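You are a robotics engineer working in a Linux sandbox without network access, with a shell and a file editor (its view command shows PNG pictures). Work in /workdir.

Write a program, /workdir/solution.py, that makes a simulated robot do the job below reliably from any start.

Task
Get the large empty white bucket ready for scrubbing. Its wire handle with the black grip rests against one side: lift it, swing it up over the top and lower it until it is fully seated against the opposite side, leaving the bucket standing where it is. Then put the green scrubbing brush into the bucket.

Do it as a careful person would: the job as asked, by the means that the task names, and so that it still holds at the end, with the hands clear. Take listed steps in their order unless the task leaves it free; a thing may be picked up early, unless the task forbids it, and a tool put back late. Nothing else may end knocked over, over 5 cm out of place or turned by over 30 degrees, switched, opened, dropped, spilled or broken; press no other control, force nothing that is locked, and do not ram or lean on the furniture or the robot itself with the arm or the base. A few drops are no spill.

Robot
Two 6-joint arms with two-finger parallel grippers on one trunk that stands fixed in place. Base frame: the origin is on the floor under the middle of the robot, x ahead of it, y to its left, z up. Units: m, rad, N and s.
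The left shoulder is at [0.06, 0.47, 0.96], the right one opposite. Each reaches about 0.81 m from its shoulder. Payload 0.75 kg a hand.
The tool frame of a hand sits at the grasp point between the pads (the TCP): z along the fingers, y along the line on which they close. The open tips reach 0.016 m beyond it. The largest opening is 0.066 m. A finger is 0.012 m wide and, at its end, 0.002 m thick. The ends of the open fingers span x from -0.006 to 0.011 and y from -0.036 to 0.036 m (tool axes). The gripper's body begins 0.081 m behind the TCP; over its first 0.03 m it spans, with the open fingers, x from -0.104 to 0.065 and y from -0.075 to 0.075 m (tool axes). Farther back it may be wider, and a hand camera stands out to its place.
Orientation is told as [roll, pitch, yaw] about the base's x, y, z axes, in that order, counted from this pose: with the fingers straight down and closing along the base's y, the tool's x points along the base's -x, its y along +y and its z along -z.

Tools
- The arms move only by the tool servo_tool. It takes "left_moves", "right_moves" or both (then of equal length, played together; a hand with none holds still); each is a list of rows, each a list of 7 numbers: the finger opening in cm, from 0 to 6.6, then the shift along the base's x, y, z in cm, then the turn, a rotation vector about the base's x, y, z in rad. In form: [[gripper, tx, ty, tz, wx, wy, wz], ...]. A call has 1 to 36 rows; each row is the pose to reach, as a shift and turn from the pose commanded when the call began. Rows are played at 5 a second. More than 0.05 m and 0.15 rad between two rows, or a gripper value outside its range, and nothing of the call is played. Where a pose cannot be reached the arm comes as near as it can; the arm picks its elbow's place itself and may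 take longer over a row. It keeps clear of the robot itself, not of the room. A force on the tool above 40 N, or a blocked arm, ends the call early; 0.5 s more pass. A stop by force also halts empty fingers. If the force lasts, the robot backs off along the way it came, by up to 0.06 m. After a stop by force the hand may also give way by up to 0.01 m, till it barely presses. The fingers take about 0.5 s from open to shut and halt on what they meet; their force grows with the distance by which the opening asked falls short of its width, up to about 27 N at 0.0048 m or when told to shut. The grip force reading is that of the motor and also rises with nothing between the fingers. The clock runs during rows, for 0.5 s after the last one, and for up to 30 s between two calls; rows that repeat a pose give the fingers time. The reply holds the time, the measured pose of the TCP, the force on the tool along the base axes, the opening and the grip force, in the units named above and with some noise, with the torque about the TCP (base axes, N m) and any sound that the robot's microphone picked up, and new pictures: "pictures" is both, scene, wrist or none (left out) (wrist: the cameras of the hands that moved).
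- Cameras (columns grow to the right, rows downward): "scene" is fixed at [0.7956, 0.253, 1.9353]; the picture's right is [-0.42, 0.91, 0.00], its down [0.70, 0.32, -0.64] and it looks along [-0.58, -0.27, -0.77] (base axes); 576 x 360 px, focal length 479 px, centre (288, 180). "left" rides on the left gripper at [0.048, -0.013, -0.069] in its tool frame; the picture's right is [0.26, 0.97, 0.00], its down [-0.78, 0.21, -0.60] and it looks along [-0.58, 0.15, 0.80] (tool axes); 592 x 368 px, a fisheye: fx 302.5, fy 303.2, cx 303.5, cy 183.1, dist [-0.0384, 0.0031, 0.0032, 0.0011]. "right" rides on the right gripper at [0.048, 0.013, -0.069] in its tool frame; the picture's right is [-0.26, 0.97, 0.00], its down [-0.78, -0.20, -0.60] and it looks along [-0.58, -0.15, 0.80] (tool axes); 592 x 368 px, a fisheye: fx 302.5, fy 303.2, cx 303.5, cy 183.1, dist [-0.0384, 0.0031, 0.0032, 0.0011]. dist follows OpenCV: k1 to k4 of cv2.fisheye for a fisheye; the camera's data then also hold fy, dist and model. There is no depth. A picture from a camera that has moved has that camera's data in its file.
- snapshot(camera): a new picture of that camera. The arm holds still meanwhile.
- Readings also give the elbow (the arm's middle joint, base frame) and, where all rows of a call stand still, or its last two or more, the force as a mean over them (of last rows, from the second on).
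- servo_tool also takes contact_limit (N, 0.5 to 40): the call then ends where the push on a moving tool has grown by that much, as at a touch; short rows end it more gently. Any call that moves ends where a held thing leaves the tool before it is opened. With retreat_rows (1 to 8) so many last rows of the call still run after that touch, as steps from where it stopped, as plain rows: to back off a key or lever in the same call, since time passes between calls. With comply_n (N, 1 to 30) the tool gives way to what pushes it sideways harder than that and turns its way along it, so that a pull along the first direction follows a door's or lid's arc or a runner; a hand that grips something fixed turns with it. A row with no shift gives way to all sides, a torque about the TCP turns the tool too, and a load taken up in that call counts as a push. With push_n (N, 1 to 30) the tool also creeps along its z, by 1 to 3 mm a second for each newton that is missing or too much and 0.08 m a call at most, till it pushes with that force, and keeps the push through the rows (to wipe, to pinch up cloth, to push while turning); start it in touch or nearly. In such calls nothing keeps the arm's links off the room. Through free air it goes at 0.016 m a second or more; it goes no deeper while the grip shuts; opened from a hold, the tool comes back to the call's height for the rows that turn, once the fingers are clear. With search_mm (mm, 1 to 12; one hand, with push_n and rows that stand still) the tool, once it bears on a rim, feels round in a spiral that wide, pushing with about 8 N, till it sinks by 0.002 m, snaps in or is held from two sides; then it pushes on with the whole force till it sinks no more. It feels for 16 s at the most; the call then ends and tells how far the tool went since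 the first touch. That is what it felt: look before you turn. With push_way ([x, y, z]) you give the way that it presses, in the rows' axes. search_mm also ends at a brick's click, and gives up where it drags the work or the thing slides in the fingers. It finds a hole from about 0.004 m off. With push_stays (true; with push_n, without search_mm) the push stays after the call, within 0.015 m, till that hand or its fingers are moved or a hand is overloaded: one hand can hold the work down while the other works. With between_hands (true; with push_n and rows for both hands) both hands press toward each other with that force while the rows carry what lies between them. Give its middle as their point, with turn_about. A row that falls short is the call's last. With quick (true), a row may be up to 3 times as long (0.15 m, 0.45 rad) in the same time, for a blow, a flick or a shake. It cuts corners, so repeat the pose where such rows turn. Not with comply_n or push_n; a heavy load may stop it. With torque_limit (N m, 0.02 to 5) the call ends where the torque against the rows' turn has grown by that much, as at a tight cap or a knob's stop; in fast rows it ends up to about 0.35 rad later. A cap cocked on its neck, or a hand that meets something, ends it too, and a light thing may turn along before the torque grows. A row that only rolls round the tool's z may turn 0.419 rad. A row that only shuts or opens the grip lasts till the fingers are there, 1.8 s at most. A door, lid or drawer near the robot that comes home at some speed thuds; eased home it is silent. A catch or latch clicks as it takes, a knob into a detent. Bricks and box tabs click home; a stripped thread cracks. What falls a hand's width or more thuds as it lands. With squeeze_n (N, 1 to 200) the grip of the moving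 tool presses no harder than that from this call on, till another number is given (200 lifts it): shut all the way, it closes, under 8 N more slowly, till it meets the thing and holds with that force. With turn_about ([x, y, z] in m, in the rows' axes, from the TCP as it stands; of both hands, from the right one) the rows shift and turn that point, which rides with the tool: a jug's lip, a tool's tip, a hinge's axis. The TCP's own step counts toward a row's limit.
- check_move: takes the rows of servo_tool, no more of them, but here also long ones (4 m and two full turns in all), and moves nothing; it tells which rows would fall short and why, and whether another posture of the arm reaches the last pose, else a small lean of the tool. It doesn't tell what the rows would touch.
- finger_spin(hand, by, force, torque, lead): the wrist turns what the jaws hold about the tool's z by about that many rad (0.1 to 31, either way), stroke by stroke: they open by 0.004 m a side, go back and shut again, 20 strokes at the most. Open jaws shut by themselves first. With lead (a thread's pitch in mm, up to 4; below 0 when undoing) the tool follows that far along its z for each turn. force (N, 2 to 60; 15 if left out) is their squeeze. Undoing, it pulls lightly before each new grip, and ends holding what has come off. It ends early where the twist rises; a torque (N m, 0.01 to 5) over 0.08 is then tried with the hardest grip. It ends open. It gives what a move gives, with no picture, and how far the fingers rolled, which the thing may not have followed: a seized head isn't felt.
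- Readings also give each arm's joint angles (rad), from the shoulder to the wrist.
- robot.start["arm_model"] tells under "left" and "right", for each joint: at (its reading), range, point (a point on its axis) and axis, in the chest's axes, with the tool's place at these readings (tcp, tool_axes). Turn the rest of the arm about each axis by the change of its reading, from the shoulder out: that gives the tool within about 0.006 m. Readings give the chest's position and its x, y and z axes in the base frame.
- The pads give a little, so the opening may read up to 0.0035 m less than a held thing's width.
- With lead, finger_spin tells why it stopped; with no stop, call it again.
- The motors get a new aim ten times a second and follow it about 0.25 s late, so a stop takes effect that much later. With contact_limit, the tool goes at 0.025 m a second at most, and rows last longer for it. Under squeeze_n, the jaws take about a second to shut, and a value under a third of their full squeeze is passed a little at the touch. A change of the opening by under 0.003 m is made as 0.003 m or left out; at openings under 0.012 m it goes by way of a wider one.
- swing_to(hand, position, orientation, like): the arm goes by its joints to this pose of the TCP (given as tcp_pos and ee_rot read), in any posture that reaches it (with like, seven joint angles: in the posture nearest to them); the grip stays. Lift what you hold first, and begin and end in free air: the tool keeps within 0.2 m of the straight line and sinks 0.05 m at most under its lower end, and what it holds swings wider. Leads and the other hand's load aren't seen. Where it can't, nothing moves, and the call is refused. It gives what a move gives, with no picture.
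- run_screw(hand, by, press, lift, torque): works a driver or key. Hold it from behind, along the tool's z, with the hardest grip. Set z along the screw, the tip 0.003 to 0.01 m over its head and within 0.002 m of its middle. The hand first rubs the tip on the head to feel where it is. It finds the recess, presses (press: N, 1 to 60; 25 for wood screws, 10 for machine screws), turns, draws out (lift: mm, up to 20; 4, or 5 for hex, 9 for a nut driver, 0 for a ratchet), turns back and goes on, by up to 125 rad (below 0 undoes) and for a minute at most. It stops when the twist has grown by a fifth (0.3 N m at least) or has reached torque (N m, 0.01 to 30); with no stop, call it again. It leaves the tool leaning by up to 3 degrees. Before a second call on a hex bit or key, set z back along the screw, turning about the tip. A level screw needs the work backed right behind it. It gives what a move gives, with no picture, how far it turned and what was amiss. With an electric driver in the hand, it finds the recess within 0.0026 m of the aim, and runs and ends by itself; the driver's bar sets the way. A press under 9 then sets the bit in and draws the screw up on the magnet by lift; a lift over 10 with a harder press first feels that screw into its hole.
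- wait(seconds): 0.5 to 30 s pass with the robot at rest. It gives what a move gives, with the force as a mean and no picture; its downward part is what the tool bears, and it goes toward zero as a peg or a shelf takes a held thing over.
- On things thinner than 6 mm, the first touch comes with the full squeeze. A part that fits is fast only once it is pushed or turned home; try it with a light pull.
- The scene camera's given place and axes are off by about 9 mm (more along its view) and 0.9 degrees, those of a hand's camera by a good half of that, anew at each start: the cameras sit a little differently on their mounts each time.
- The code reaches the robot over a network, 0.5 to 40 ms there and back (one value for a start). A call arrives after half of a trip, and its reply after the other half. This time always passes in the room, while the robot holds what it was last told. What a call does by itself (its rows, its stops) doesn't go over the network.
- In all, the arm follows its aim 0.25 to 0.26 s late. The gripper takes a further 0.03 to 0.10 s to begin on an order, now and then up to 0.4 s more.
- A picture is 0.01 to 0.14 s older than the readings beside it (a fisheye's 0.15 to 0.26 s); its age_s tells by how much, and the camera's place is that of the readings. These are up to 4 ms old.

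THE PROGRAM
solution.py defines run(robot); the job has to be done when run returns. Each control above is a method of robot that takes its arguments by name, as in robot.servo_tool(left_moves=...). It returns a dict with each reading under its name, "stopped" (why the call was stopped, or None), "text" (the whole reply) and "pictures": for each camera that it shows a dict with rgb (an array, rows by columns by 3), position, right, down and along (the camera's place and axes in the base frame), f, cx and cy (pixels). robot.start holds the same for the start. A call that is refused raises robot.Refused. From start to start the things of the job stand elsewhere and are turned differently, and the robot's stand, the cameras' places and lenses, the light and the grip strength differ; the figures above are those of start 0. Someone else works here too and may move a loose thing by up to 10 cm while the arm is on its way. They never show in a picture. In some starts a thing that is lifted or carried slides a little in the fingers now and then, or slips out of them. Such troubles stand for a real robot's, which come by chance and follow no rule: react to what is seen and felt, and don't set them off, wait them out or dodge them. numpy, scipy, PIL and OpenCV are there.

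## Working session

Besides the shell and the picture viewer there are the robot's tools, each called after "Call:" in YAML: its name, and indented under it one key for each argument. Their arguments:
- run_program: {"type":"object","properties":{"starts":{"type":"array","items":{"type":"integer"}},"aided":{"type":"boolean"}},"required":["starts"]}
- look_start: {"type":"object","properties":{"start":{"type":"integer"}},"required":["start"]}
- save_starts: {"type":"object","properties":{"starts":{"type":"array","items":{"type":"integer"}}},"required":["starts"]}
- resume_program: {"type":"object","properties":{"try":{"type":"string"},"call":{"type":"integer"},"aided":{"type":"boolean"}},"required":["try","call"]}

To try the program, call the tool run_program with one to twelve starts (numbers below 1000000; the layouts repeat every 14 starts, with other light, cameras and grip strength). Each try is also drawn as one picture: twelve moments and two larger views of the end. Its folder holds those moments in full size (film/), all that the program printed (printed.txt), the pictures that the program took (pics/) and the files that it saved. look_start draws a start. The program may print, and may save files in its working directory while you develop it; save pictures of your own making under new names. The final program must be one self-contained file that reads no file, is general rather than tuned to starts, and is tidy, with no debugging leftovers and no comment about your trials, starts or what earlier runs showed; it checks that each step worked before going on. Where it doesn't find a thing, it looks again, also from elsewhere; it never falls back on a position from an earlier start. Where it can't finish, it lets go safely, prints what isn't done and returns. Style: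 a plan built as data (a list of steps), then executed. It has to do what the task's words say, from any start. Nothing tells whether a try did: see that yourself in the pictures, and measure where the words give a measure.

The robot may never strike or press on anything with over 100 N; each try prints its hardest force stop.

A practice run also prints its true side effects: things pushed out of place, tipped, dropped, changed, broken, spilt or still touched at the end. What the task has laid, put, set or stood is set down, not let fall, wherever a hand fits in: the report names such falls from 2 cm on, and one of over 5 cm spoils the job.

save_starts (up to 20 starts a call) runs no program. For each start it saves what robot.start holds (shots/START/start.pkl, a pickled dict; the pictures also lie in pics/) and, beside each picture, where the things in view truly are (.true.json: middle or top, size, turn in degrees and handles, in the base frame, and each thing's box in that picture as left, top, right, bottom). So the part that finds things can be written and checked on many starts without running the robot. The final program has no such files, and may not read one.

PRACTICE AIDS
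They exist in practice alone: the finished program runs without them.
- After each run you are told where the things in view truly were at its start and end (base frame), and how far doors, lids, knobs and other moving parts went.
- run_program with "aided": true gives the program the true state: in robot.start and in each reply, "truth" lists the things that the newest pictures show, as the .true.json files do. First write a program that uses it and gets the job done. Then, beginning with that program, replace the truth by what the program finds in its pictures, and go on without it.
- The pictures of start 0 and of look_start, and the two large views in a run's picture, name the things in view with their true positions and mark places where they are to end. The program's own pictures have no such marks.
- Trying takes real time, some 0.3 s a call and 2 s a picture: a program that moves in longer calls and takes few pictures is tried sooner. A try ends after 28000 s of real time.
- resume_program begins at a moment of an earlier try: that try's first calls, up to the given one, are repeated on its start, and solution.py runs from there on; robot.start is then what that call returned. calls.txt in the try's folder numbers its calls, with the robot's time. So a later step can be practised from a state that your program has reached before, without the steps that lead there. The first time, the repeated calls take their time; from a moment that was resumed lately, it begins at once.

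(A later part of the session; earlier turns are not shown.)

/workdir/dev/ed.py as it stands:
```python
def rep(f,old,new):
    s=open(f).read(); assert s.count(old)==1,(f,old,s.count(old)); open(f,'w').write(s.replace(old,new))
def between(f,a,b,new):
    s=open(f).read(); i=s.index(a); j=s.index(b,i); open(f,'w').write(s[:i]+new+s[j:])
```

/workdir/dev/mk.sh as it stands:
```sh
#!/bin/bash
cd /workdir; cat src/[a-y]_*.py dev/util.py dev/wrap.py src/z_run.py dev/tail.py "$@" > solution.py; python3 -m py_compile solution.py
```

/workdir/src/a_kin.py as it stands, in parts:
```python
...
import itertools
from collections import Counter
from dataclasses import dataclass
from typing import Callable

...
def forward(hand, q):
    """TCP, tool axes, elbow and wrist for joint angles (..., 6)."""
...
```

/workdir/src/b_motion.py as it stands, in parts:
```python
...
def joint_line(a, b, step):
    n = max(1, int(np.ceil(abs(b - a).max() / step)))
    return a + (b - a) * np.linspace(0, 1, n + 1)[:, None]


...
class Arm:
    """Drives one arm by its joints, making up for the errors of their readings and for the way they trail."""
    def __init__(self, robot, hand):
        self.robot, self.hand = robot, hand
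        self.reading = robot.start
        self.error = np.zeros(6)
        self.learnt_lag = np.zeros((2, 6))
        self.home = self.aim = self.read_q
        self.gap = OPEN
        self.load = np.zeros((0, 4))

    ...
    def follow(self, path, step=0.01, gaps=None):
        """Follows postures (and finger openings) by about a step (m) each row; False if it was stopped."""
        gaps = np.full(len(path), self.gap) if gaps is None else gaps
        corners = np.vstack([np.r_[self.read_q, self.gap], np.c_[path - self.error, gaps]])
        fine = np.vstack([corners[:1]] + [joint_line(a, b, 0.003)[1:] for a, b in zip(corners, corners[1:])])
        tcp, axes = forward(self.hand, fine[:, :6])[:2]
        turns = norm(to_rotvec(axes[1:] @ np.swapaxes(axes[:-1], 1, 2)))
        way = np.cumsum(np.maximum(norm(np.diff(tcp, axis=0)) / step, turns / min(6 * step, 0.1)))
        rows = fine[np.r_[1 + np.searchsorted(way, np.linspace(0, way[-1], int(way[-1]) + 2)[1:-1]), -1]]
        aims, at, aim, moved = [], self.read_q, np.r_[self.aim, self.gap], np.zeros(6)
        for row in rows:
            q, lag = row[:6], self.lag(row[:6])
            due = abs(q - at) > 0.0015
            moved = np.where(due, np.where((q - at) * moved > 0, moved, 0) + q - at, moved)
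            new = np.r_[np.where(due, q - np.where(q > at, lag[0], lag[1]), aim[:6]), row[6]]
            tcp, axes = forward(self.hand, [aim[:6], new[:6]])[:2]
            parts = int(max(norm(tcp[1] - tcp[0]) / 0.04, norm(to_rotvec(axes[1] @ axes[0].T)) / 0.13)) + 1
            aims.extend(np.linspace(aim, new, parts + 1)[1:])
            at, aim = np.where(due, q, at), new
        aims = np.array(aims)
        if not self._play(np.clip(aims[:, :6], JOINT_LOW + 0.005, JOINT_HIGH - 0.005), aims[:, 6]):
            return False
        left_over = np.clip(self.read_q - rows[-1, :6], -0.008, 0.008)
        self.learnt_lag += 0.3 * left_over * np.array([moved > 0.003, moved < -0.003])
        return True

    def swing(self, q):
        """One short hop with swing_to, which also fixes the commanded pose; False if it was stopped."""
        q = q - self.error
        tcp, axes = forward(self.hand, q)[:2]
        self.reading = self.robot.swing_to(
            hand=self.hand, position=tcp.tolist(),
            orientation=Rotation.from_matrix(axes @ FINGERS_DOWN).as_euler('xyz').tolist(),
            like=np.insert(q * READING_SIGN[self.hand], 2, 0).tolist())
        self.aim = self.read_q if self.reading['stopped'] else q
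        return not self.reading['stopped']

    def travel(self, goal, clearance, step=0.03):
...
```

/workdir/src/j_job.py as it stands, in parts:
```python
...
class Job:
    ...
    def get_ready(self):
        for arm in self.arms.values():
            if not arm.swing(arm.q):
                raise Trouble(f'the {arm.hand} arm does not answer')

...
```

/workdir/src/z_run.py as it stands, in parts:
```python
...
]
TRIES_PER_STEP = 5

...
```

Call:
run_program:
  starts: [200,201,202,203,204,205,206,207,208,209,210,211]

```text
start 200: the program ran to its end; ended at 219 s after 136 calls; force stops 0; side effects: none; picture: runs/034_start200/film.png
truly, at the start (base frame, m): bucket handle middle [0.425, 0.021, 1.098], turned to 93.0 degrees (shut 93.0, open -93.0); scrubbing brush middle [0.391, 0.277, 0.902], turned 71.0 degrees; bucket middle [0.482, -0.099, 0.992], turned -155.0 degrees
truly, at the end (base frame, m): bucket handle middle [0.537, -0.22, 1.098], turned to -93.0 degrees (shut 93.0, open -93.0); scrubbing brush middle [0.484, -0.104, 0.906], turned 41.0 degrees; bucket middle [0.481, -0.1, 0.992], turned -155.0 degrees
truly, parts that move: bucket handle turns from 93 (shut) to -93 (open) degrees: 93 at the start, -93 to 93 on the way, -93 at the end; bench burner knob turns from 0 (shut) to 160 (open) degrees: 0 at the start, 0 to 0 on the way, 0 at the end; bench burner spark button slides from 0 (shut) to 6 (open) mm: -0 at the start, -0 to -0 on the way, -0 at the end
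Done: the handle is seated on the other side and the brush is in the bucket.

start 201: the program ran to its end; ended at 291 s after 204 calls; force stops 0; side effects: none; picture: runs/034_start201/film.png
truly, at the start (base frame, m): scrubbing brush middle [0.431, 0.307, 0.902], turned 177.0 degrees; bucket middle [0.437, -0.084, 0.992], turned -119.0 degrees; wooden spoon middle [0.545, 0.539, 0.868], turned 88.0 degrees; bench burner knob middle [0.632, 0.378, 0.923], turned to 0.0 degrees (shut 0.0, open 160.0)
truly, at the end (base frame, m): bucket handle middle [0.553, -0.148, 1.098], turned to -93.0 degrees (shut 93.0, open -93.0); scrubbing brush middle [0.443, -0.078, 0.906], turned 47.0 degrees; bucket middle [0.437, -0.085, 0.992], turned -119.0 degrees; wooden spoon middle [0.545, 0.539, 0.868], turned 88.0 degrees; bench burner knob middle [0.632, 0.378, 0.923], turned to 0.0 degrees (shut 0.0, open 160.0)
truly, parts that move: bench burner knob turns from 0 (shut) to 160 (open) degrees: 0 at the start, 0 to 0 on the way, 0 at the end; bucket handle turns from 93 (shut) to -93 (open) degrees: 93 at the start, -93 to 93 on the way, -93 at the end; bench burner spark button slides from 0 (shut) to 6 (open) mm: -0 at the start, -0 to -0 on the way, -0 at the end
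Could not pick up the brush: the left arm was stopped.
Could not pick up the brush: the left arm was stopped.
Done: the handle is seated on the other side and the brush is in the bucket.

start 202: the program ran to its end; ended at 181 s after 109 calls; force stops 0; side effects: none; picture: runs/034_start202/film.png
truly, at the start (base frame, m): bucket handle middle [0.309, -0.046, 1.098], turned to 93.0 degrees (shut 93.0, open -93.0); scrubbing brush middle [0.38, 0.24, 0.902], turned 156.0 degrees; bucket middle [0.438, -0.015, 0.992], turned -77.0 degrees; wooden spoon middle [0.469, 0.63, 0.868], turned 88.0 degrees; bench burner knob middle [0.632, 0.428, 0.923], turned to 0.0 degrees (shut 0.0, open 160.0); bench burner spark button middle [0.634, 0.32, 0.923], slid to -0.0 (shut 0.0, open 0.006)
truly, at the end (base frame, m): bucket handle middle [0.562, 0.022, 1.098], turned to -93.0 degrees (shut 93.0, open -93.0); scrubbing brush middle [0.432, -0.008, 0.906], turned -53.0 degrees; bucket middle [0.433, -0.01, 0.992], turned -76.0 degrees; wooden spoon middle [0.469, 0.63, 0.868], turned 88.0 degrees; bench burner knob middle [0.632, 0.428, 0.923], turned to 0.0 degrees (shut 0.0, open 160.0); bench burner spark button middle [0.634, 0.32, 0.923], slid to -0.0 (shut 0.0, open 0.006)
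truly, parts that move: bucket handle turns from 93 (shut) to -93 (open) degrees: 93 at the start, -93 to 93 on the way, -93 at the end; bench burner knob turns from 0 (shut) to 160 (open) degrees: 0 at the start, 0 to 0 on the way, 0 at the end; bench burner spark button slides from 0 (shut) to 6 (open) mm: -0 at the start, -0 to -0 on the way, -0 at the end
Done: the handle is seated on the other side and the brush is in the bucket.

start 203: the program ran to its end; ended at 206 s after 136 calls; force stops 0; side effects: none; picture: runs/034_start203/film.png
truly, at the start (base frame, m): bucket handle middle [0.379, 0.036, 1.098], turned to 93.0 degrees (shut 93.0, open -93.0); scrubbing brush middle [0.368, 0.398, 0.902], turned -157.0 degrees; bucket middle [0.445, -0.079, 0.992], turned -150.0 degrees; wooden spoon middle [0.516, 0.58, 0.868], turned 88.0 degrees; bench burner knob middle [0.632, 0.378, 0.923], turned to 0.0 degrees (shut 0.0, open 160.0)
truly, at the end (base frame, m): bucket handle middle [0.511, -0.194, 1.098], turned to -93.0 degrees (shut 93.0, open -93.0); scrubbing brush middle [0.449, -0.074, 0.906], turned 45.0 degrees; bucket middle [0.445, -0.079, 0.992], turned -150.0 degrees; wooden spoon middle [0.516, 0.58, 0.868], turned 88.0 degrees; bench burner knob middle [0.632, 0.378, 0.923], turned to 0.0 degrees (shut 0.0, open 160.0)
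truly, parts that move: bucket handle turns from 93 (shut) to -93 (open) degrees: 93 at the start, -93 to 93 on the way, -93 at the end; bench burner knob turns from 0 (shut) to 160 (open) degrees: 0 at the start, 0 to 0 on the way, 0 at the end; bench burner spark button slides from 0 (shut) to 6 (open) mm: -0 at the start, -0 to -0 on the way, -0 at the end
Done: the handle is seated on the other side and the brush is in the bucket.

start 204: the program ran to its end; ended at 214 s after 139 calls; force stops 0; side effects: none; picture: runs/034_start204/film.png
truly, at the start (base frame, m): bucket handle middle [0.364, 0.023, 1.098], turned to 93.0 degrees (shut 93.0, open -93.0); scrubbing brush middle [0.442, 0.282, 0.902], turned -19.0 degrees; bucket middle [0.442, -0.084, 0.992], turned -144.0 degrees; wooden spoon middle [0.49, 0.53, 0.868], turned 88.0 degrees
truly, at the end (base frame, m): bucket handle middle [0.52, -0.192, 1.098], turned to -93.0 degrees (shut 93.0, open -93.0); scrubbing brush middle [0.443, -0.084, 0.906], turned -134.0 degrees; bucket middle [0.442, -0.085, 0.992], turned -144.0 degrees; wooden spoon middle [0.49, 0.53, 0.868], turned 88.0 degrees
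truly, parts that move: bucket handle turns from 93 (shut) to -93 (open) degrees: 93 at the start, -93 to 93 on the way, -93 at the end; bench burner knob turns from 0 (shut) to 160 (open) degrees: 0 at the start, 0 to 0 on the way, 0 at the end; bench burner spark button slides from 0 (shut) to 6 (open) mm: -0 at the start, -0 to -0 on the way, -0 at the end
Done: the handle is seated on the other side and the brush is in the bucket.

start 205: the program ran to its end; ended at 276 s after 166 calls; force stops 1, the hardest at 40 N; side effects: none; picture: runs/034_start205/film.png
truly, at the start (base frame, m): bucket handle middle [0.442, 0.078, 1.098], turned to 93.0 degrees (shut 93.0, open -93.0); scrubbing brush middle [0.494, 0.234, 0.902], turned -69.0 degrees; bucket middle [0.49, -0.046, 0.992], turned -159.0 degrees; wooden spoon middle [0.55, 0.58, 0.868], turned 88.0 degrees
truly, at the end (base frame, m): bucket handle middle [0.536, -0.17, 1.098], turned to -93.0 degrees (shut 93.0, open -93.0); scrubbing brush middle [0.474, -0.06, 0.906], turned 45.0 degrees; bucket middle [0.488, -0.047, 0.992], turned -159.0 degrees
truly, parts that move: bucket handle turns from 93 (shut) to -93 (open) degrees: 93 at the start, -93 to 93 on the way, -93 at the end; bench burner spark button slides from 0 (shut) to 6 (open) mm: -0 at the start, -0 to -0 on the way, -0 at the end; bench burner knob turns from 0 (shut) to 160 (open) degrees: 0 at the start, 0 to 0 on the way, 0 at the end
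Could not bring the brush over the bucket: the right arm was stopped on its way.
Could not bring the brush over the bucket: the right arm was stopped on its way.
Could not find the bucket: the right arm was stopped on its way.
Done: the handle is seated on the other side and the brush is in the bucket.

start 206: the program ran to its end; ended at 212 s after 122 calls; force stops 0; side effects: none; picture: runs/034_start206/film.png
truly, at the start (base frame, m): bucket handle middle [0.287, -0.076, 1.098], turned to 93.0 degrees (shut 93.0, open -93.0); scrubbing brush middle [0.343, 0.272, 0.902], turned 152.0 degrees; bucket middle [0.405, -0.015, 0.992], turned -63.0 degrees; wooden spoon middle [0.452, 0.63, 0.868], turned 88.0 degrees; bench burner knob middle [0.632, 0.428, 0.923], turned to 0.0 degrees (shut 0.0, open 160.0); bench burner spark button middle [0.634, 0.32, 0.923], slid to -0.0 (shut 0.0, open 0.006)
truly, at the end (base frame, m): bucket handle middle [0.523, 0.047, 1.098], turned to -93.0 degrees (shut 93.0, open -93.0); scrubbing brush middle [0.394, 0.002, 0.906], turned -54.0 degrees; bucket middle [0.405, -0.014, 0.992], turned -63.0 degrees; wooden spoon middle [0.452, 0.63, 0.868], turned 88.0 degrees; bench burner knob middle [0.632, 0.428, 0.923], turned to 0.0 degrees (shut 0.0, open 160.0); bench burner spark button middle [0.634, 0.32, 0.923], slid to -0.0 (shut 0.0, open 0.006)
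truly, parts that move: bucket handle turns from 93 (shut) to -93 (open) degrees: 93 at the start, -93 to 93 on the way, -93 at the end; bench burner knob turns from 0 (shut) to 160 (open) degrees: 0 at the start, 0 to 0 on the way, 0 at the end; bench burner spark button slides from 0 (shut) to 6 (open) mm: -0 at the start, -0 to -0 on the way, -0 at the end
Could not pick up the brush: the brush is not where it was.
Done: the handle is seated on the other side and the brush is in the bucket.

start 207: the program ran to its end; ended at 211 s after 138 calls; force stops 0; side effects: none; picture: runs/034_start207/film.png
truly, at the start (base frame, m): bucket handle middle [0.251, -0.107, 1.098], turned to 93.0 degrees (shut 93.0, open -93.0); scrubbing brush middle [0.473, 0.309, 0.902], turned -29.0 degrees; bucket middle [0.381, -0.079, 0.992], turned -78.0 degrees; wooden spoon middle [0.505, 0.58, 0.868], turned 88.0 degrees; bench burner knob middle [0.632, 0.378, 0.923], turned to 0.0 degrees (shut 0.0, open 160.0)
truly, at the end (base frame, m): bucket handle middle [0.511, -0.051, 1.098], turned to -93.0 degrees (shut 93.0, open -93.0); scrubbing brush middle [0.379, -0.076, 0.906], turned -126.0 degrees; bucket middle [0.381, -0.078, 0.992], turned -78.0 degrees; wooden spoon middle [0.505, 0.58, 0.868], turned 88.0 degrees; bench burner knob middle [0.632, 0.378, 0.923], turned to 0.0 degrees (shut 0.0, open 160.0)
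truly, parts that move: bucket handle turns from 93 (shut) to -93 (open) degrees: 93 at the start, -93 to 93 on the way, -93 at the end; bench burner knob turns from 0 (shut) to 160 (open) degrees: 0 at the start, 0 to 0 on the way, 0 at the end; bench burner spark button slides from 0 (shut) to 6 (open) mm: -0 at the start, -0 to -0 on the way, -0 at the end
Done: the handle is seated on the other side and the brush is in the bucket.

start 208: the program ran to its end; ended at 215 s after 139 calls; force stops 0; side effects: none; picture: runs/034_start208/film.png
truly, at the start (base frame, m): bucket handle middle [0.373, -0.015, 1.098], turned to 93.0 degrees (shut 93.0, open -93.0); scrubbing brush middle [0.341, 0.161, 0.902], turned 168.0 degrees; bucket middle [0.479, -0.095, 0.992], turned -127.0 degrees; wooden spoon middle [0.542, 0.53, 0.868], turned 88.0 degrees
truly, at the end (base frame, m): bucket handle middle [0.585, -0.175, 1.098], turned to -93.0 degrees (shut 93.0, open -93.0); scrubbing brush middle [0.483, -0.085, 0.906], turned 40.0 degrees; bucket middle [0.479, -0.095, 0.992], turned -127.0 degrees; wooden spoon middle [0.542, 0.53, 0.868], turned 88.0 degrees
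truly, parts that move: bucket handle turns from 93 (shut) to -93 (open) degrees: 93 at the start, -93 to 93 on the way, -93 at the end; bench burner spark button slides from 0 (shut) to 6 (open) mm: -0 at the start, -0 to -0 on the way, -0 at the end; bench burner knob turns from 0 (shut) to 160 (open) degrees: 0 at the start, 0 to 0 on the way, 0 at the end
Done: the handle is seated on the other side and the brush is in the bucket.

start 209: the program ran to its end; ended at 175 s after 110 calls; force stops 0; side effects: none; picture: runs/034_start209/film.png
truly, at the start (base frame, m): bucket handle middle [0.399, -0.108, 1.098], turned to 93.0 degrees (shut 93.0, open -93.0); scrubbing brush middle [0.41, 0.336, 0.902], turned 101.0 degrees; bucket middle [0.46, 0.01, 0.992], turned -27.0 degrees; wooden spoon middle [0.545, 0.589, 0.868], turned 88.0 degrees; bench burner knob middle [0.632, 0.428, 0.923], turned to 0.0 degrees (shut 0.0, open 160.0); bench burner spark button middle [0.634, 0.32, 0.923], slid to -0.0 (shut 0.0, open 0.006)
truly, at the end (base frame, m): bucket handle middle [0.519, 0.128, 1.098], turned to -93.0 degrees (shut 93.0, open -93.0); scrubbing brush middle [0.453, 0.021, 0.906], turned -46.0 degrees; bucket middle [0.459, 0.01, 0.992], turned -27.0 degrees; wooden spoon middle [0.545, 0.589, 0.868], turned 88.0 degrees; bench burner knob middle [0.632, 0.428, 0.923], turned to 0.0 degrees (shut 0.0, open 160.0); bench burner spark button middle [0.634, 0.32, 0.923], slid to -0.0 (shut 0.0, open 0.006)
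truly, parts that move: bucket handle turns from 93 (shut) to -93 (open) degrees: 93 at the start, -93 to 93 on the way, -93 at the end; bench burner knob turns from 0 (shut) to 160 (open) degrees: 0 at the start, 0 to 0 on the way, 0 at the end; bench burner spark button slides from 0 (shut) to 6 (open) mm: -0 at the start, -0 to -0 on the way, -0 at the end
Done: the handle is seated on the other side and the brush is in the bucket.

start 210: the program ran to its end; ended at 211 s after 137 calls; force stops 0; side effects: none; picture: runs/034_start210/film.png
truly, at the start (base frame, m): bucket handle middle [0.325, -0.165, 1.098], turned to 93.0 degrees (shut 93.0, open -93.0); scrubbing brush middle [0.365, 0.089, 0.902], turned -65.0 degrees; bucket middle [0.458, -0.17, 0.992], turned -92.0 degrees; wooden spoon middle [0.481, 0.48, 0.868], turned 88.0 degrees; bench burner knob middle [0.632, 0.278, 0.923], turned to 0.0 degrees (shut 0.0, open 160.0)
truly, at the end (base frame, m): bucket handle middle [0.589, -0.178, 1.098], turned to -93.0 degrees (shut 93.0, open -93.0); scrubbing brush middle [0.459, -0.168, 0.906], turned -143.0 degrees; bucket middle [0.457, -0.171, 0.992], turned -93.0 degrees
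truly, parts that move: bucket handle turns from 93 (shut) to -93 (open) degrees: 93 at the start, -93 to 93 on the way, -93 at the end; bench burner knob turns from 0 (shut) to 160 (open) degrees: 0 at the start, 0 to 0 on the way, 0 at the end; bench burner spark button slides from 0 (shut) to 6 (open) mm: -0 at the start, -0 to -0 on the way, -0 at the end
Done: the handle is seated on the other side and the brush is in the bucket.

start 211: the program ran to its end; ended at 257 s after 155 calls; force stops 0; side effects: none; picture: runs/034_start211/film.png
truly, at the start (base frame, m): bucket handle middle [0.304, -0.146, 1.098], turned to 93.0 degrees (shut 93.0, open -93.0); scrubbing brush middle [0.505, 0.128, 0.902], turned 13.0 degrees; bucket middle [0.437, -0.142, 0.992], turned -88.0 degrees; wooden spoon middle [0.545, 0.426, 0.868], turned 88.0 degrees
truly, at the end (base frame, m): bucket handle middle [0.569, -0.14, 1.098], turned to -93.0 degrees (shut 93.0, open -93.0); scrubbing brush middle [0.438, -0.145, 0.906], turned -137.0 degrees; bucket middle [0.436, -0.145, 0.992], turned -88.0 degrees; wooden spoon middle [0.545, 0.426, 0.868], turned 88.0 degrees
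truly, parts that move: bucket handle turns from 93 (shut) to -93 (open) degrees: 93 at the start, -93 to 93 on the way, -93 at the end; bench burner knob turns from 0 (shut) to 160 (open) degrees: 0 at the start, 0 to 0 on the way, 0 at the end; bench burner spark button slides from 0 (shut) to 6 (open) mm: -0 at the start, -0 to -0 on the way, -0 at the end
Could not pick up the brush: the brush is not where it was.
Done: the handle is seated on the other side and the brush is in the bucket.
```

```bash
cd /workdir; cat src/*.py | cmp - solution.py && echo same; ls runs/034_start205 runs/034_start205/pics | tr '\n' ' '; echo; sed -n '100,150p' runs/034_start205/calls.txt | cut -c1-200; echo; grep -v "wait\|snapshot" runs/034_start201/calls.txt | awk 'NF>4' | cut -c1-200
```

```text
same
runs/034_start205: calls.txt film film.png pics printed.txt solution.py  runs/034_start205/pics: 000_left.json 000_left.png 000_right.json 000_right.png 000_scene.json 000_scene.png 004_scene.json 004_scene.png 007_right.json 007_right.png 011_right.json 011_right.png 016_right.json 016_right.png 021_right.json 021_right.png 034_right.json 034_right.png 038_right.json 038_right.png 042_right.json 042_right.png 046_right.json 046_right.png 049_right.json 049_right.png 053_right.json 053_right.png 060_right.json 060_right.png 067_right.json 067_right.png 071_right.json 071_right.png 076_left.json 076_left.png 080_scene.json 080_scene.png 083_left.json 083_left.png 087_left.json 087_left.png 090_left.json 090_left.png 094_left.json 094_left.png 099_left.json 099_left.png 106_left.json 106_left.png 110_left.json 110_left.png 116_right.json 116_right.png 121_right.json 121_right.png 124_right.json 124_right.png 129_right.json 129_right.png 138_right.json 138_right.png 142_scene.json 142_scene.png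 148_left.json 148_left.png 154_scene.json 154_scene.png 158_scene.json 158_scene.png 162_left.json 162_left.png 167_right.json 167_right.png 169_right.json 169_right.png 173_right.json 173_right.png 176_right.json 176_right.png 183_right.json 183_right.png 194_right.json 194_right.png 
100 149.1 s snapshot
101 150.8 s servo_tool
102 151.9 s wait
103 151.9 s snapshot
104 153.3 s servo_tool
105 154.8 s servo_tool
106 155.9 s wait
107 155.9 s snapshot
108 156.7 s servo_tool
109 158.2 s servo_tool
110 159.8 s servo_tool
111 162.3 s servo_tool
112 163.7 s servo_tool
113 169.4 s servo_tool
114 170.4 s wait
115 170.5 s snapshot
116 172.3 s servo_tool
117 173.8 s wait
118 174.8 s wait
119 174.8 s snapshot
120 183.2 s servo_tool
121 188.5 s servo_tool
122 192.9 s servo_tool
123 193.9 s wait
124 193.9 s snapshot
125 199.6 s servo_tool
126 203.8 s servo_tool
127 205.3 s wait
128 206.4 s wait
129 206.4 s snapshot
130 207.6 s servo_tool
131 209.1 s wait
132 210.1 s wait
133 210.2 s snapshot
134 214.1 s servo_tool
135 218.7 s servo_tool
136 219.8 s wait
137 219.8 s snapshot
138 225.5 s servo_tool
139 229.7 s servo_tool
140 230.8 s wait
141 230.8 s snapshot
142 232.0 s wait
143 232.0 s snapshot
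144 233.2 s servo_tool
145 236.1 s servo_tool
146 237.1 s wait
147 237.2 s snapshot
148 238.3 s wait
149 238.3 s snapshot
150 239.8 s servo_tool
```

View /workdir/runs/034_start205/film.png

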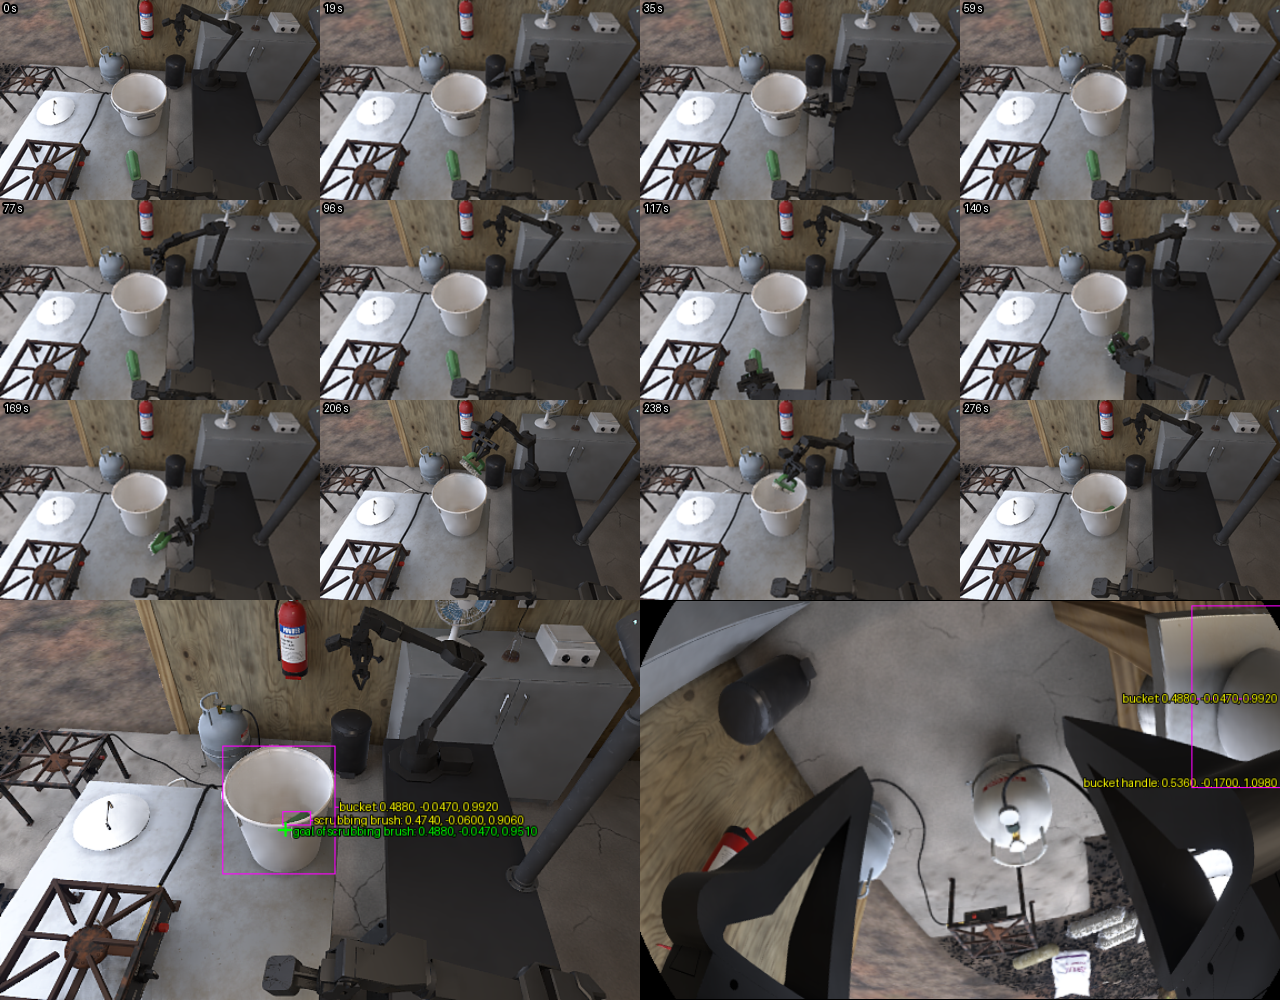

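```bash
cd /workdir; cp solution.py dev/final_034.py; sed -n '60,130p' runs/034_start201/calls.txt | tr '\n' ';'; cat > solution.py <<'EOF'
def run(robot):
    print(robot.start['stopped']); print(robot.start['text'][:1500])
EOF
```

```text
60 79.4 s snapshot;61 82.5 s servo_tool;62 86.1 s servo_tool;63 87.2 s wait;64 87.2 s snapshot;65 91.1 s servo_tool;66 92.1 s wait;67 92.1 s snapshot;68 94.2 s servo_tool;69 95.2 s wait;70 95.2 s snapshot;71 108.6 s servo_tool;72 110.8 s servo_tool;73 111.8 s wait;74 111.8 s snapshot;75 113.2 s servo_tool;76 114.2 s wait;77 114.2 s snapshot;78 115.8 s servo_tool;79 116.8 s wait;80 116.8 s snapshot;81 118.2 s servo_tool;82 119.7 s servo_tool;83 120.7 s wait;84 120.8 s snapshot;85 121.6 s servo_tool;86 123.0 s servo_tool;87 125.4 s servo_tool;88 126.9 s wait;89 128.4 s servo_tool;90 129.8 s servo_tool;91 135.3 s servo_tool;92 137.2 s servo_tool;93 138.2 s wait;94 138.2 s snapshot;95 140.3 s servo_tool;96 141.3 s wait;97 141.3 s snapshot;98 150.2 s servo_tool;99 151.3 s wait;100 151.3 s snapshot;101 152.5 s servo_tool;102 153.5 s wait;103 153.5 s snapshot;104 155.1 s servo_tool;105 156.1 s wait;106 156.2 s snapshot;107 157.6 s servo_tool;108 159.1 s servo_tool;109 159.8 s servo_tool;110 160.5 s servo_tool;111 161.5 s wait;112 161.6 s snapshot;113 162.3 s servo_tool;114 163.1 s servo_tool;115 163.8 s servo_tool;116 165.1 s servo_tool;117 167.6 s servo_tool;118 169.1 s wait;119 170.4 s servo_tool;120 171.8 s servo_tool;121 174.5 s servo_tool;122 175.5 s wait;123 175.5 s snapshot;124 177.6 s servo_tool;125 178.6 s wait;126 178.6 s snapshot;127 188.3 s servo_tool;128 189.3 s wait;129 189.3 s snapshot;130 190.6 s servo_tool;
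```

Call:
resume_program:
  try: "034_start205"
  call: 116

```text
start 205: the program ran to its end; ended at 172 s after 0 calls; force stops 1, the hardest at 40 N; side effects: brush is still touched; brush does not stay where it was left; picture: runs/035_start205/film.png
truly, at the start (base frame, m): bucket handle middle [0.442, 0.078, 1.098], turned to 93.0 degrees (shut 93.0, open -93.0); scrubbing brush middle [0.494, 0.234, 0.902], turned -69.0 degrees; bucket middle [0.49, -0.046, 0.992], turned -159.0 degrees; wooden spoon middle [0.55, 0.58, 0.868], turned 88.0 degrees
truly, at the end (base frame, m): scrubbing brush middle [0.345, 0.149, 0.986], turned -113.0 degrees; bucket middle [0.488, -0.046, 0.992], turned -159.0 degrees; wooden spoon middle [0.55, 0.58, 0.868], turned 88.0 degrees; bench burner spark button middle [0.734, 0.27, 0.923], slid to -0.0 (shut 0.0, open 0.006)
truly, parts that move: bucket handle turns from 93 (shut) to -93 (open) degrees: 93 at the start, -93 to 93 on the way, -93 at the end; bench burner spark button slides from 0 (shut) to 6 (open) mm: -0 at the start, -0 to -0 on the way, -0 at the end; bench burner knob turns from 0 (shut) to 160 (open) degrees: 0 at the start, 0 to 0 on the way, 0 at the end
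stopped in row 4 (right hand): the force on the tool passed its limit at 40 N (the readings are from after the stop); the commanded pose is now the measured one
time: 172.3
left_tcp_pos: [0.3064, 0.4647, 1.1544]
left_ee_rot: [-0.019, 0.0, -0.043]
left_contact_force: [-1.1, 0.4, -1.4]
left_ft_torque: [-0.07, -0.31, -0.01]
left_finger_gap: 0.066
left_grip_force: 0.1
left_joint angles: [0.005, -0.325, 0.0, 1.588, 0.019, 1.88, -0.033]
left_elbow: [0.021, 0.4702, 1.263]
right_tcp_pos: [0.3204, 0.1297, 0.998]
right_ee_rot: [0.934, 0.592, -1.757]
right_contact_force: [-3.4, -27.9, -3.7]
right_ft_torque: [0.19, -0.13, 0.3]
right_finger_gap: 0.0221
right_grip_force: 32.9
right_joint angles: [1.412, 0.895, 0.0, 0.689, -1.03, 1.248, -2.618]
right_elbow: [0.1031, -0.202, 1.101]
right joints allow a turn about the tool's z of: [5.585, -0.349]
chest position: [0.0, -0.0002, 0.9601]
chest axes: [[1.0, 0.0, 0.0], [0.0, 1.0, 0.0], [0.0, 0.0, 1.0]]
stops so far: 1, the hardest at 40 N
stopped in row 4 (right hand): the force on the tool passed its limit at 40 N (the readings are from after the stop); the commanded pose is now the measured one
```

Call:
resume_program:
  try: "034_start205"
  call: 126

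```text
start 205: the program ran to its end; ended at 204 s after 0 calls; force stops 1, the hardest at 40 N; side effects: brush is still touched; picture: runs/036_start205/film.png
truly, at the start (base frame, m): bucket handle middle [0.442, 0.078, 1.098], turned to 93.0 degrees (shut 93.0, open -93.0); scrubbing brush middle [0.494, 0.234, 0.902], turned -69.0 degrees; bucket middle [0.49, -0.046, 0.992], turned -159.0 degrees; wooden spoon middle [0.55, 0.58, 0.868], turned 88.0 degrees
truly, at the end (base frame, m): bucket handle middle [0.536, -0.17, 1.098], turned to -93.0 degrees (shut 93.0, open -93.0); scrubbing brush middle [0.421, -0.105, 1.26], turned 44.0 degrees; bucket middle [0.488, -0.046, 0.992], turned -159.0 degrees; wooden spoon middle [0.55, 0.58, 0.868], turned 88.0 degrees
truly, parts that move: bucket handle turns from 93 (shut) to -93 (open) degrees: 93 at the start, -93 to 93 on the way, -93 at the end; bench burner spark button slides from 0 (shut) to 6 (open) mm: -0 at the start, -0 to -0 on the way, -0 at the end
None
time: 203.8
left_tcp_pos: [0.3086, 0.4663, 1.1528]
left_ee_rot: [-0.004, -0.026, -0.043]
left_contact_force: [9.8, -1.2, 5.8]
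left_ft_torque: [0.08, -0.32, 0.08]
left_finger_gap: 0.066
left_grip_force: 0.1
left_joint angles: [0.012, -0.335, 0.0, 1.602, 0.003, 1.85, -0.031]
left_elbow: [0.017, 0.4712, 1.263]
right_tcp_pos: [0.4159, -0.115, 1.2869]
right_ee_rot: [-0.023, -0.724, 0.796]
right_contact_force: [3.0, 2.4, 7.8]
right_ft_torque: [-0.34, 0.27, -0.12]
right_finger_gap: 0.0221
right_grip_force: 32.9
right_joint angles: [0.792, 0.38, 0.0, 0.365, -0.019, 1.672, -0.005]
right_elbow: [0.1771, -0.351, 1.216]
right joints allow a turn about the tool's z of: [2.967, -2.967]
chest position: [0.0, -0.0002, 0.9601]
chest axes: [[1.0, 0.0, 0.0], [0.0, 1.0, 0.0], [0.0, 0.0, 1.0]]
stops so far: 1, the hardest at 40 N
```

Call:
resume_program:
  try: "034_start205"
  call: 130

```text
start 205: the program ran to its end; ended at 208 s after 0 calls; force stops 0; side effects: brush is still touched; picture: runs/037_start205/film.png
truly, at the start (base frame, m): bucket handle middle [0.442, 0.078, 1.098], turned to 93.0 degrees (shut 93.0, open -93.0); scrubbing brush middle [0.494, 0.234, 0.902], turned -69.0 degrees; bucket middle [0.49, -0.046, 0.992], turned -159.0 degrees; wooden spoon middle [0.55, 0.58, 0.868], turned 88.0 degrees
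truly, at the end (base frame, m): bucket handle middle [0.536, -0.17, 1.098], turned to -93.0 degrees (shut 93.0, open -93.0); scrubbing brush middle [0.422, -0.109, 1.261], turned 44.0 degrees; bucket middle [0.488, -0.046, 0.992], turned -159.0 degrees; wooden spoon middle [0.55, 0.58, 0.868], turned 88.0 degrees
truly, parts that move: bucket handle turns from 93 (shut) to -93 (open) degrees: 93 at the start, -93 to 93 on the way, -93 at the end
None
time: 207.6
left_tcp_pos: [0.3081, 0.4663, 1.1527]
left_ee_rot: [-0.004, -0.024, -0.043]
left_contact_force: [8.2, -1.1, 4.2]
left_ft_torque: [0.07, -0.25, 0.07]
left_finger_gap: 0.066
left_grip_force: 0.1
left_joint angles: [0.012, -0.337, 0.0, 1.604, 0.003, 1.85, -0.031]
left_elbow: [0.0169, 0.4701, 1.2629]
right_tcp_pos: [0.4149, -0.1214, 1.2938]
right_ee_rot: [-0.019, -0.724, 0.785]
right_contact_force: [-4.8, -3.9, -5.6]
right_ft_torque: [0.24, -0.23, 0.0]
right_finger_gap: 0.0221
right_grip_force: 33.1
right_joint angles: [0.784, 0.429, 0.0, 0.239, -0.019, 1.749, -0.005]
right_elbow: [0.187, -0.3441, 1.208]
right hand out of reach, approached as far as the arm can: row 1 (row 1: the arm is stretched; short by 0.012 m and 0.017 rad)
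right joints allow a turn about the tool's z of: [2.967, -2.967]
chest position: [0.0, -0.0002, 0.9601]
chest axes: [[1.0, 0.0, 0.0], [0.0, 1.0, 0.0], [0.0, 0.0, 1.0]]
stops so far: 1, the hardest at 40 N
```

```bash
cd /workdir; cp dev/final_034.py solution.py
```

```text
(no output)
```

```bash
cd /workdir; cmp solution.py dev/final_034.py && echo restored; cat src/[a-y]_*.py > solution.py; cat >> solution.py <<'EOF'

def run(robot):
    np.set_printoptions(suppress=True,precision=4,linewidth=200)
    print(robot.start['stopped'])
    if 'force' not in str(robot.start['stopped']): return
    A=Arm(robot,'right')
    print('model - reading',forward('right',A.read_q)[0]-A.reading['right_tcp_pos'])
    A.reading=robot.wait(seconds=1); print('after wait',A.read_q-A.aim)
    goal=A.q+[0,-.25,.3,0,0,0]; back=A.q+[0,-.15,0,0,0,0]
    for tag in ('as it is','after swing'):
        for g in (goal,back):
            ok=A.follow(joint_line(A.q,g,.02)[1:],.01); print(tag,ok,A.read_q-g,(forward('right',A.read_q)[0]-forward('right',g)[0])*1000,A.reading['right_contact_force'])
        A.learnt_lag[:]=0; q=A.read_q; print('swing',A.swing(A.q),A.read_q-q)
EOF
```

```text
restored
```

Call:
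resume_program:
  try: "034_start205"
  call: 116

```text
start 205: the program ran to its end; ended at 183 s after 7 calls; force stops 1, the hardest at 40 N; side effects: brush was dropped, not set down; scrubbing brush was let fall 7 cm into its place; picture: runs/038_start205/film.png
truly, at the start (base frame, m): bucket handle middle [0.442, 0.078, 1.098], turned to 93.0 degrees (shut 93.0, open -93.0); scrubbing brush middle [0.494, 0.234, 0.902], turned -69.0 degrees; bucket middle [0.49, -0.046, 0.992], turned -159.0 degrees; wooden spoon middle [0.55, 0.58, 0.868], turned 88.0 degrees
truly, at the end (base frame, m): scrubbing brush middle [0.343, 0.138, 0.902], turned 171.0 degrees; bucket middle [0.488, -0.046, 0.992], turned -159.0 degrees; wooden spoon middle [0.55, 0.58, 0.868], turned 88.0 degrees
truly, parts that move: bucket handle turns from 93 (shut) to -93 (open) degrees: 93 at the start, 93 to 93 on the way, 93 at the end; bench burner spark button slides from 0 (shut) to 6 (open) mm: -0 at the start, -0 to -0 on the way, -0 at the end
stopped in row 4 (right hand): the force on the tool passed its limit at 40 N (the readings are from after the stop); the commanded pose is now the measured one
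model - reading [0.0003 0.     0.0008]
after wait [ 0.     0.002 -0.001  0.     0.    -0.002]
as it is True [-0.002 -0.013 -0.009 -0.005 -0.002  0.002] [ 1.5264 -0.2497 11.6838] [5.1, 27.6, 3.7]
as it is True [ 0.    -0.002 -0.025  0.     0.007 -0.012] [ 0.2949 -0.5408 10.1517] [-4.1, -31.8, -9.4]
swing True [0.    0.007 0.    0.004 0.    0.002]
after swing True [ 0.     0.002 -0.002  0.004 -0.007  0.007] [-0.4966  1.8043 -0.9584] [6.6, 30.2, 2.6]
after swing True [ 0.    -0.009  0.019  0.     0.     0.005] [-0.3354 -2.0943 -1.5103] [-4.1, -31.0, -8.4]
swing True [ 0.     0.009 -0.004  0.002  0.    -0.001]
```

Call:
resume_program:
  try: "034_start201"
  call: 87

```text
start 201: the program ran to its end; ended at 125 s after 0 calls; force stops 0; side effects: scrubbing brush was let fall 5 cm into its place; picture: runs/039_start201/film.png
truly, at the start (base frame, m): scrubbing brush middle [0.431, 0.307, 0.902], turned 177.0 degrees; bucket middle [0.437, -0.084, 0.992], turned -119.0 degrees; wooden spoon middle [0.545, 0.539, 0.868], turned 88.0 degrees; bench burner knob middle [0.632, 0.378, 0.923], turned to 0.0 degrees (shut 0.0, open 160.0)
truly, at the end (base frame, m): bucket handle middle [0.554, -0.148, 1.098], turned to -93.0 degrees (shut 93.0, open -93.0); scrubbing brush middle [0.448, 0.346, 0.886], turned 153.0 degrees; bucket middle [0.437, -0.084, 0.992], turned -119.0 degrees; bench burner knob middle [0.632, 0.378, 0.923], turned to 0.0 degrees (shut 0.0, open 160.0); wooden spoon middle [0.545, 0.539, 0.868], turned 88.0 degrees
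truly, parts that move: bench burner knob turns from 0 (shut) to 160 (open) degrees: 0 at the start, 0 to 0 on the way, 0 at the end; bucket handle turns from 93 (shut) to -93 (open) degrees: -93 at the start, -93 to -93 on the way, -93 at the end
stopped in row 6 (left hand): the held thing left the tool; the commanded pose is now the measured one
```

Call:
resume_program:
  try: "034_start201"
  call: 117

```text
start 201: the program ran to its end; ended at 167 s after 0 calls; force stops 0; side effects: none; picture: runs/040_start201/film.png
truly, at the start (base frame, m): scrubbing brush middle [0.431, 0.307, 0.902], turned 177.0 degrees; bucket middle [0.437, -0.084, 0.992], turned -119.0 degrees; wooden spoon middle [0.545, 0.539, 0.868], turned 88.0 degrees; bench burner knob middle [0.632, 0.378, 0.923], turned to 0.0 degrees (shut 0.0, open 160.0)
truly, at the end (base frame, m): bucket handle middle [0.554, -0.148, 1.098], turned to -93.0 degrees (shut 93.0, open -93.0); scrubbing brush middle [0.456, 0.35, 0.886], turned 153.0 degrees; bucket middle [0.437, -0.084, 0.992], turned -119.0 degrees; bench burner knob middle [0.632, 0.378, 0.923], turned to 0.0 degrees (shut 0.0, open 160.0); wooden spoon middle [0.545, 0.539, 0.868], turned 88.0 degrees; bench burner spark button middle [0.634, 0.27, 0.923], slid to -0.0 (shut 0.0, open 0.006); small stock pot middle [0.73, 0.669, 0.951], turned -90.0 degrees
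truly, parts that move: bench burner knob turns from 0 (shut) to 160 (open) degrees: 0 at the start, 0 to 0 on the way, 0 at the end; bucket handle turns from 93 (shut) to -93 (open) degrees: -93 at the start, -93 to -93 on the way, -93 at the end; bench burner spark button slides from 0 (shut) to 6 (open) mm: -0 at the start, -0 to -0 on the way, -0 at the end
stopped in row 6 (left hand): the held thing left the tool; the commanded pose is now the measured one
```

```bash
cd /workdir; cp dev/final_034.py solution.py
```

```text
(no output)
```

```bash
cd /workdir; cat > /tmp/e.py <<'EOF'
exec(open('dev/ed.py').read())
f='src/b_motion.py'
rep(f,"        self.home = self.aim = self.read_q\n","        self.home = self.aim = self.read_q\n        self.adrift = True\n")
rep(f,"                self.aim = self.read_q\n                return False\n","                self.aim, self.adrift = self.read_q, True\n                return False\n")
rep(f,"        gaps = np.full(len(path), self.gap) if gaps is None else gaps\n","        self.anchor()\n        gaps = np.full(len(path), self.gap) if gaps is None else gaps\n")
rep(f,"        self.aim = self.read_q if self.reading['stopped'] else q\n        return not self.reading['stopped']\n",
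"""        self.adrift = bool(self.reading['stopped'])
        self.aim = self.read_q if self.adrift else q
        return not self.adrift

    def anchor(self):
        \"\"\"At first and after a stop the commanded pose is only roughly known: commands the posture as it is.\"\"\"
        if self.adrift:
            with suppress(self.robot.Refused):
                self.swing(self.q)
""")
rep('src/j_job.py',"            if not arm.swing(arm.q):\n","            arm.anchor()\n            if arm.adrift:\n")
rep('src/a_kin.py',"from collections import Counter\n","from collections import Counter\nfrom contextlib import suppress\n")
rep('src/z_run.py',"TRIES_PER_STEP = 5","TRIES_PER_STEP = 7")
EOF
python3 /tmp/e.py; awk 'length>120{print FILENAME": "FNR": "$0}' src/*.py; cat src/*.py > solution.py; python3 -m py_compile solution.py && diff dev/final_034.py solution.py; cp solution.py dev/final_041.py
```

```text
10a11
> from contextlib import suppress
223a225
>         self.adrift = True
268c270
<                 self.aim = self.read_q
---
>                 self.aim, self.adrift = self.read_q, True
273a276
>         self.anchor()
306,307c309,317
<         self.aim = self.read_q if self.reading['stopped'] else q
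<         return not self.reading['stopped']
---
>         self.adrift = bool(self.reading['stopped'])
>         self.aim = self.read_q if self.adrift else q
>         return not self.adrift
> 
>     def anchor(self):
>         """At first and after a stop the commanded pose is only roughly known: commands the posture as it is."""
>         if self.adrift:
>             with suppress(self.robot.Refused):
>                 self.swing(self.q)
1388c1398,1399
<             if not arm.swing(arm.q):
---
>             arm.anchor()
>             if arm.adrift:
1610c1621
< TRIES_PER_STEP = 5
---
> TRIES_PER_STEP = 7
```

Call:
run_program:
  starts: [205,201,121,112]

```text
start 205: the program ran to its end; ended at 225 s after 142 calls; force stops 0; side effects: none; picture: runs/041_start205/film.png
truly, at the start (base frame, m): bucket handle middle [0.442, 0.078, 1.098], turned to 93.0 degrees (shut 93.0, open -93.0); scrubbing brush middle [0.494, 0.234, 0.902], turned -69.0 degrees; bucket middle [0.49, -0.046, 0.992], turned -159.0 degrees; wooden spoon middle [0.55, 0.58, 0.868], turned 88.0 degrees
truly, at the end (base frame, m): scrubbing brush middle [0.479, -0.053, 0.906], turned 44.0 degrees; bucket middle [0.489, -0.046, 0.992], turned -159.0 degrees
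truly, parts that move: bucket handle turns from 93 (shut) to -93 (open) degrees: 93 at the start, -93 to 93 on the way, -93 at the end; bench burner spark button slides from 0 (shut) to 6 (open) mm: -0 at the start, -0 to -0 on the way, -0 at the end; bench burner knob turns from 0 (shut) to 160 (open) degrees: 0 at the start, 0 to 0 on the way, 0 at the end
Done: the handle is seated on the other side and the brush is in the bucket.

start 201: the program ran to its end; ended at 211 s after 138 calls; force stops 0; side effects: none; picture: runs/041_start201/film.png
truly, at the start (base frame, m): scrubbing brush middle [0.431, 0.307, 0.902], turned 177.0 degrees; bucket middle [0.437, -0.084, 0.992], turned -119.0 degrees; wooden spoon middle [0.545, 0.539, 0.868], turned 88.0 degrees; bench burner knob middle [0.632, 0.378, 0.923], turned to 0.0 degrees (shut 0.0, open 160.0)
truly, at the end (base frame, m): bucket handle middle [0.554, -0.148, 1.098], turned to -93.0 degrees (shut 93.0, open -93.0); scrubbing brush middle [0.438, -0.077, 0.906], turned 47.0 degrees; bucket middle [0.437, -0.084, 0.992], turned -118.0 degrees; wooden spoon middle [0.545, 0.539, 0.868], turned 88.0 degrees; bench burner knob middle [0.632, 0.378, 0.923], turned to 0.0 degrees (shut 0.0, open 160.0)
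truly, parts that move: bench burner knob turns from 0 (shut) to 160 (open) degrees: 0 at the start, 0 to 0 on the way, 0 at the end; bucket handle turns from 93 (shut) to -93 (open) degrees: 93 at the start, -93 to 93 on the way, -93 at the end; bench burner spark button slides from 0 (shut) to 6 (open) mm: -0 at the start, -0 to -0 on the way, -0 at the end
Done: the handle is seated on the other side and the brush is in the bucket.

start 121: the program ran to its end; ended at 221 s after 141 calls; force stops 0; side effects: none; picture: runs/041_start121/film.png
truly, at the start (base frame, m): bucket handle middle [0.442, 0.078, 1.098], turned to 93.0 degrees (shut 93.0, open -93.0); scrubbing brush middle [0.494, 0.234, 0.902], turned -69.0 degrees; bucket middle [0.49, -0.046, 0.992], turned -159.0 degrees; wooden spoon middle [0.55, 0.58, 0.868], turned 88.0 degrees
truly, at the end (base frame, m): bucket handle middle [0.537, -0.17, 1.098], turned to -93.0 degrees (shut 93.0, open -93.0); scrubbing brush middle [0.483, -0.054, 0.906], turned 45.0 degrees; bucket middle [0.489, -0.046, 0.992], turned -159.0 degrees; wooden spoon middle [0.55, 0.58, 0.868], turned 88.0 degrees
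truly, parts that move: bucket handle turns from 93 (shut) to -93 (open) degrees: 93 at the start, -93 to 93 on the way, -93 at the end; bench burner spark button slides from 0 (shut) to 6 (open) mm: -0 at the start, -0 to -0 on the way, -0 at the end; bench burner knob turns from 0 (shut) to 160 (open) degrees: 0 at the start, 0 to 0 on the way, 0 at the end
Done: the handle is seated on the other side and the brush is in the bucket.

start 112: the program ran to its end; ended at 215 s after 141 calls; force stops 0; side effects: none; picture: runs/041_start112/film.png
truly, at the start (base frame, m): bucket handle middle [0.325, -0.165, 1.098], turned to 93.0 degrees (shut 93.0, open -93.0); scrubbing brush middle [0.365, 0.089, 0.902], turned -65.0 degrees; bucket middle [0.458, -0.17, 0.992], turned -92.0 degrees; wooden spoon middle [0.481, 0.48, 0.868], turned 88.0 degrees; bench burner knob middle [0.632, 0.278, 0.923], turned to 0.0 degrees (shut 0.0, open 160.0)
truly, at the end (base frame, m): bucket handle middle [0.591, -0.176, 1.098], turned to -93.0 degrees (shut 93.0, open -93.0); scrubbing brush middle [0.458, -0.173, 0.906], turned -143.0 degrees; bucket middle [0.458, -0.172, 0.992], turned -92.0 degrees
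truly, parts that move: bucket handle turns from 93 (shut) to -93 (open) degrees: 93 at the start, -93 to 93 on the way, -93 at the end; bench burner knob turns from 0 (shut) to 160 (open) degrees: 0 at the start, 0 to 0 on the way, 0 at the end; bench burner spark button slides from 0 (shut) to 6 (open) mm: -0 at the start, -0 to -0 on the way, -0 at the end
Done: the handle is seated on the other side and the brush is in the bucket.
```

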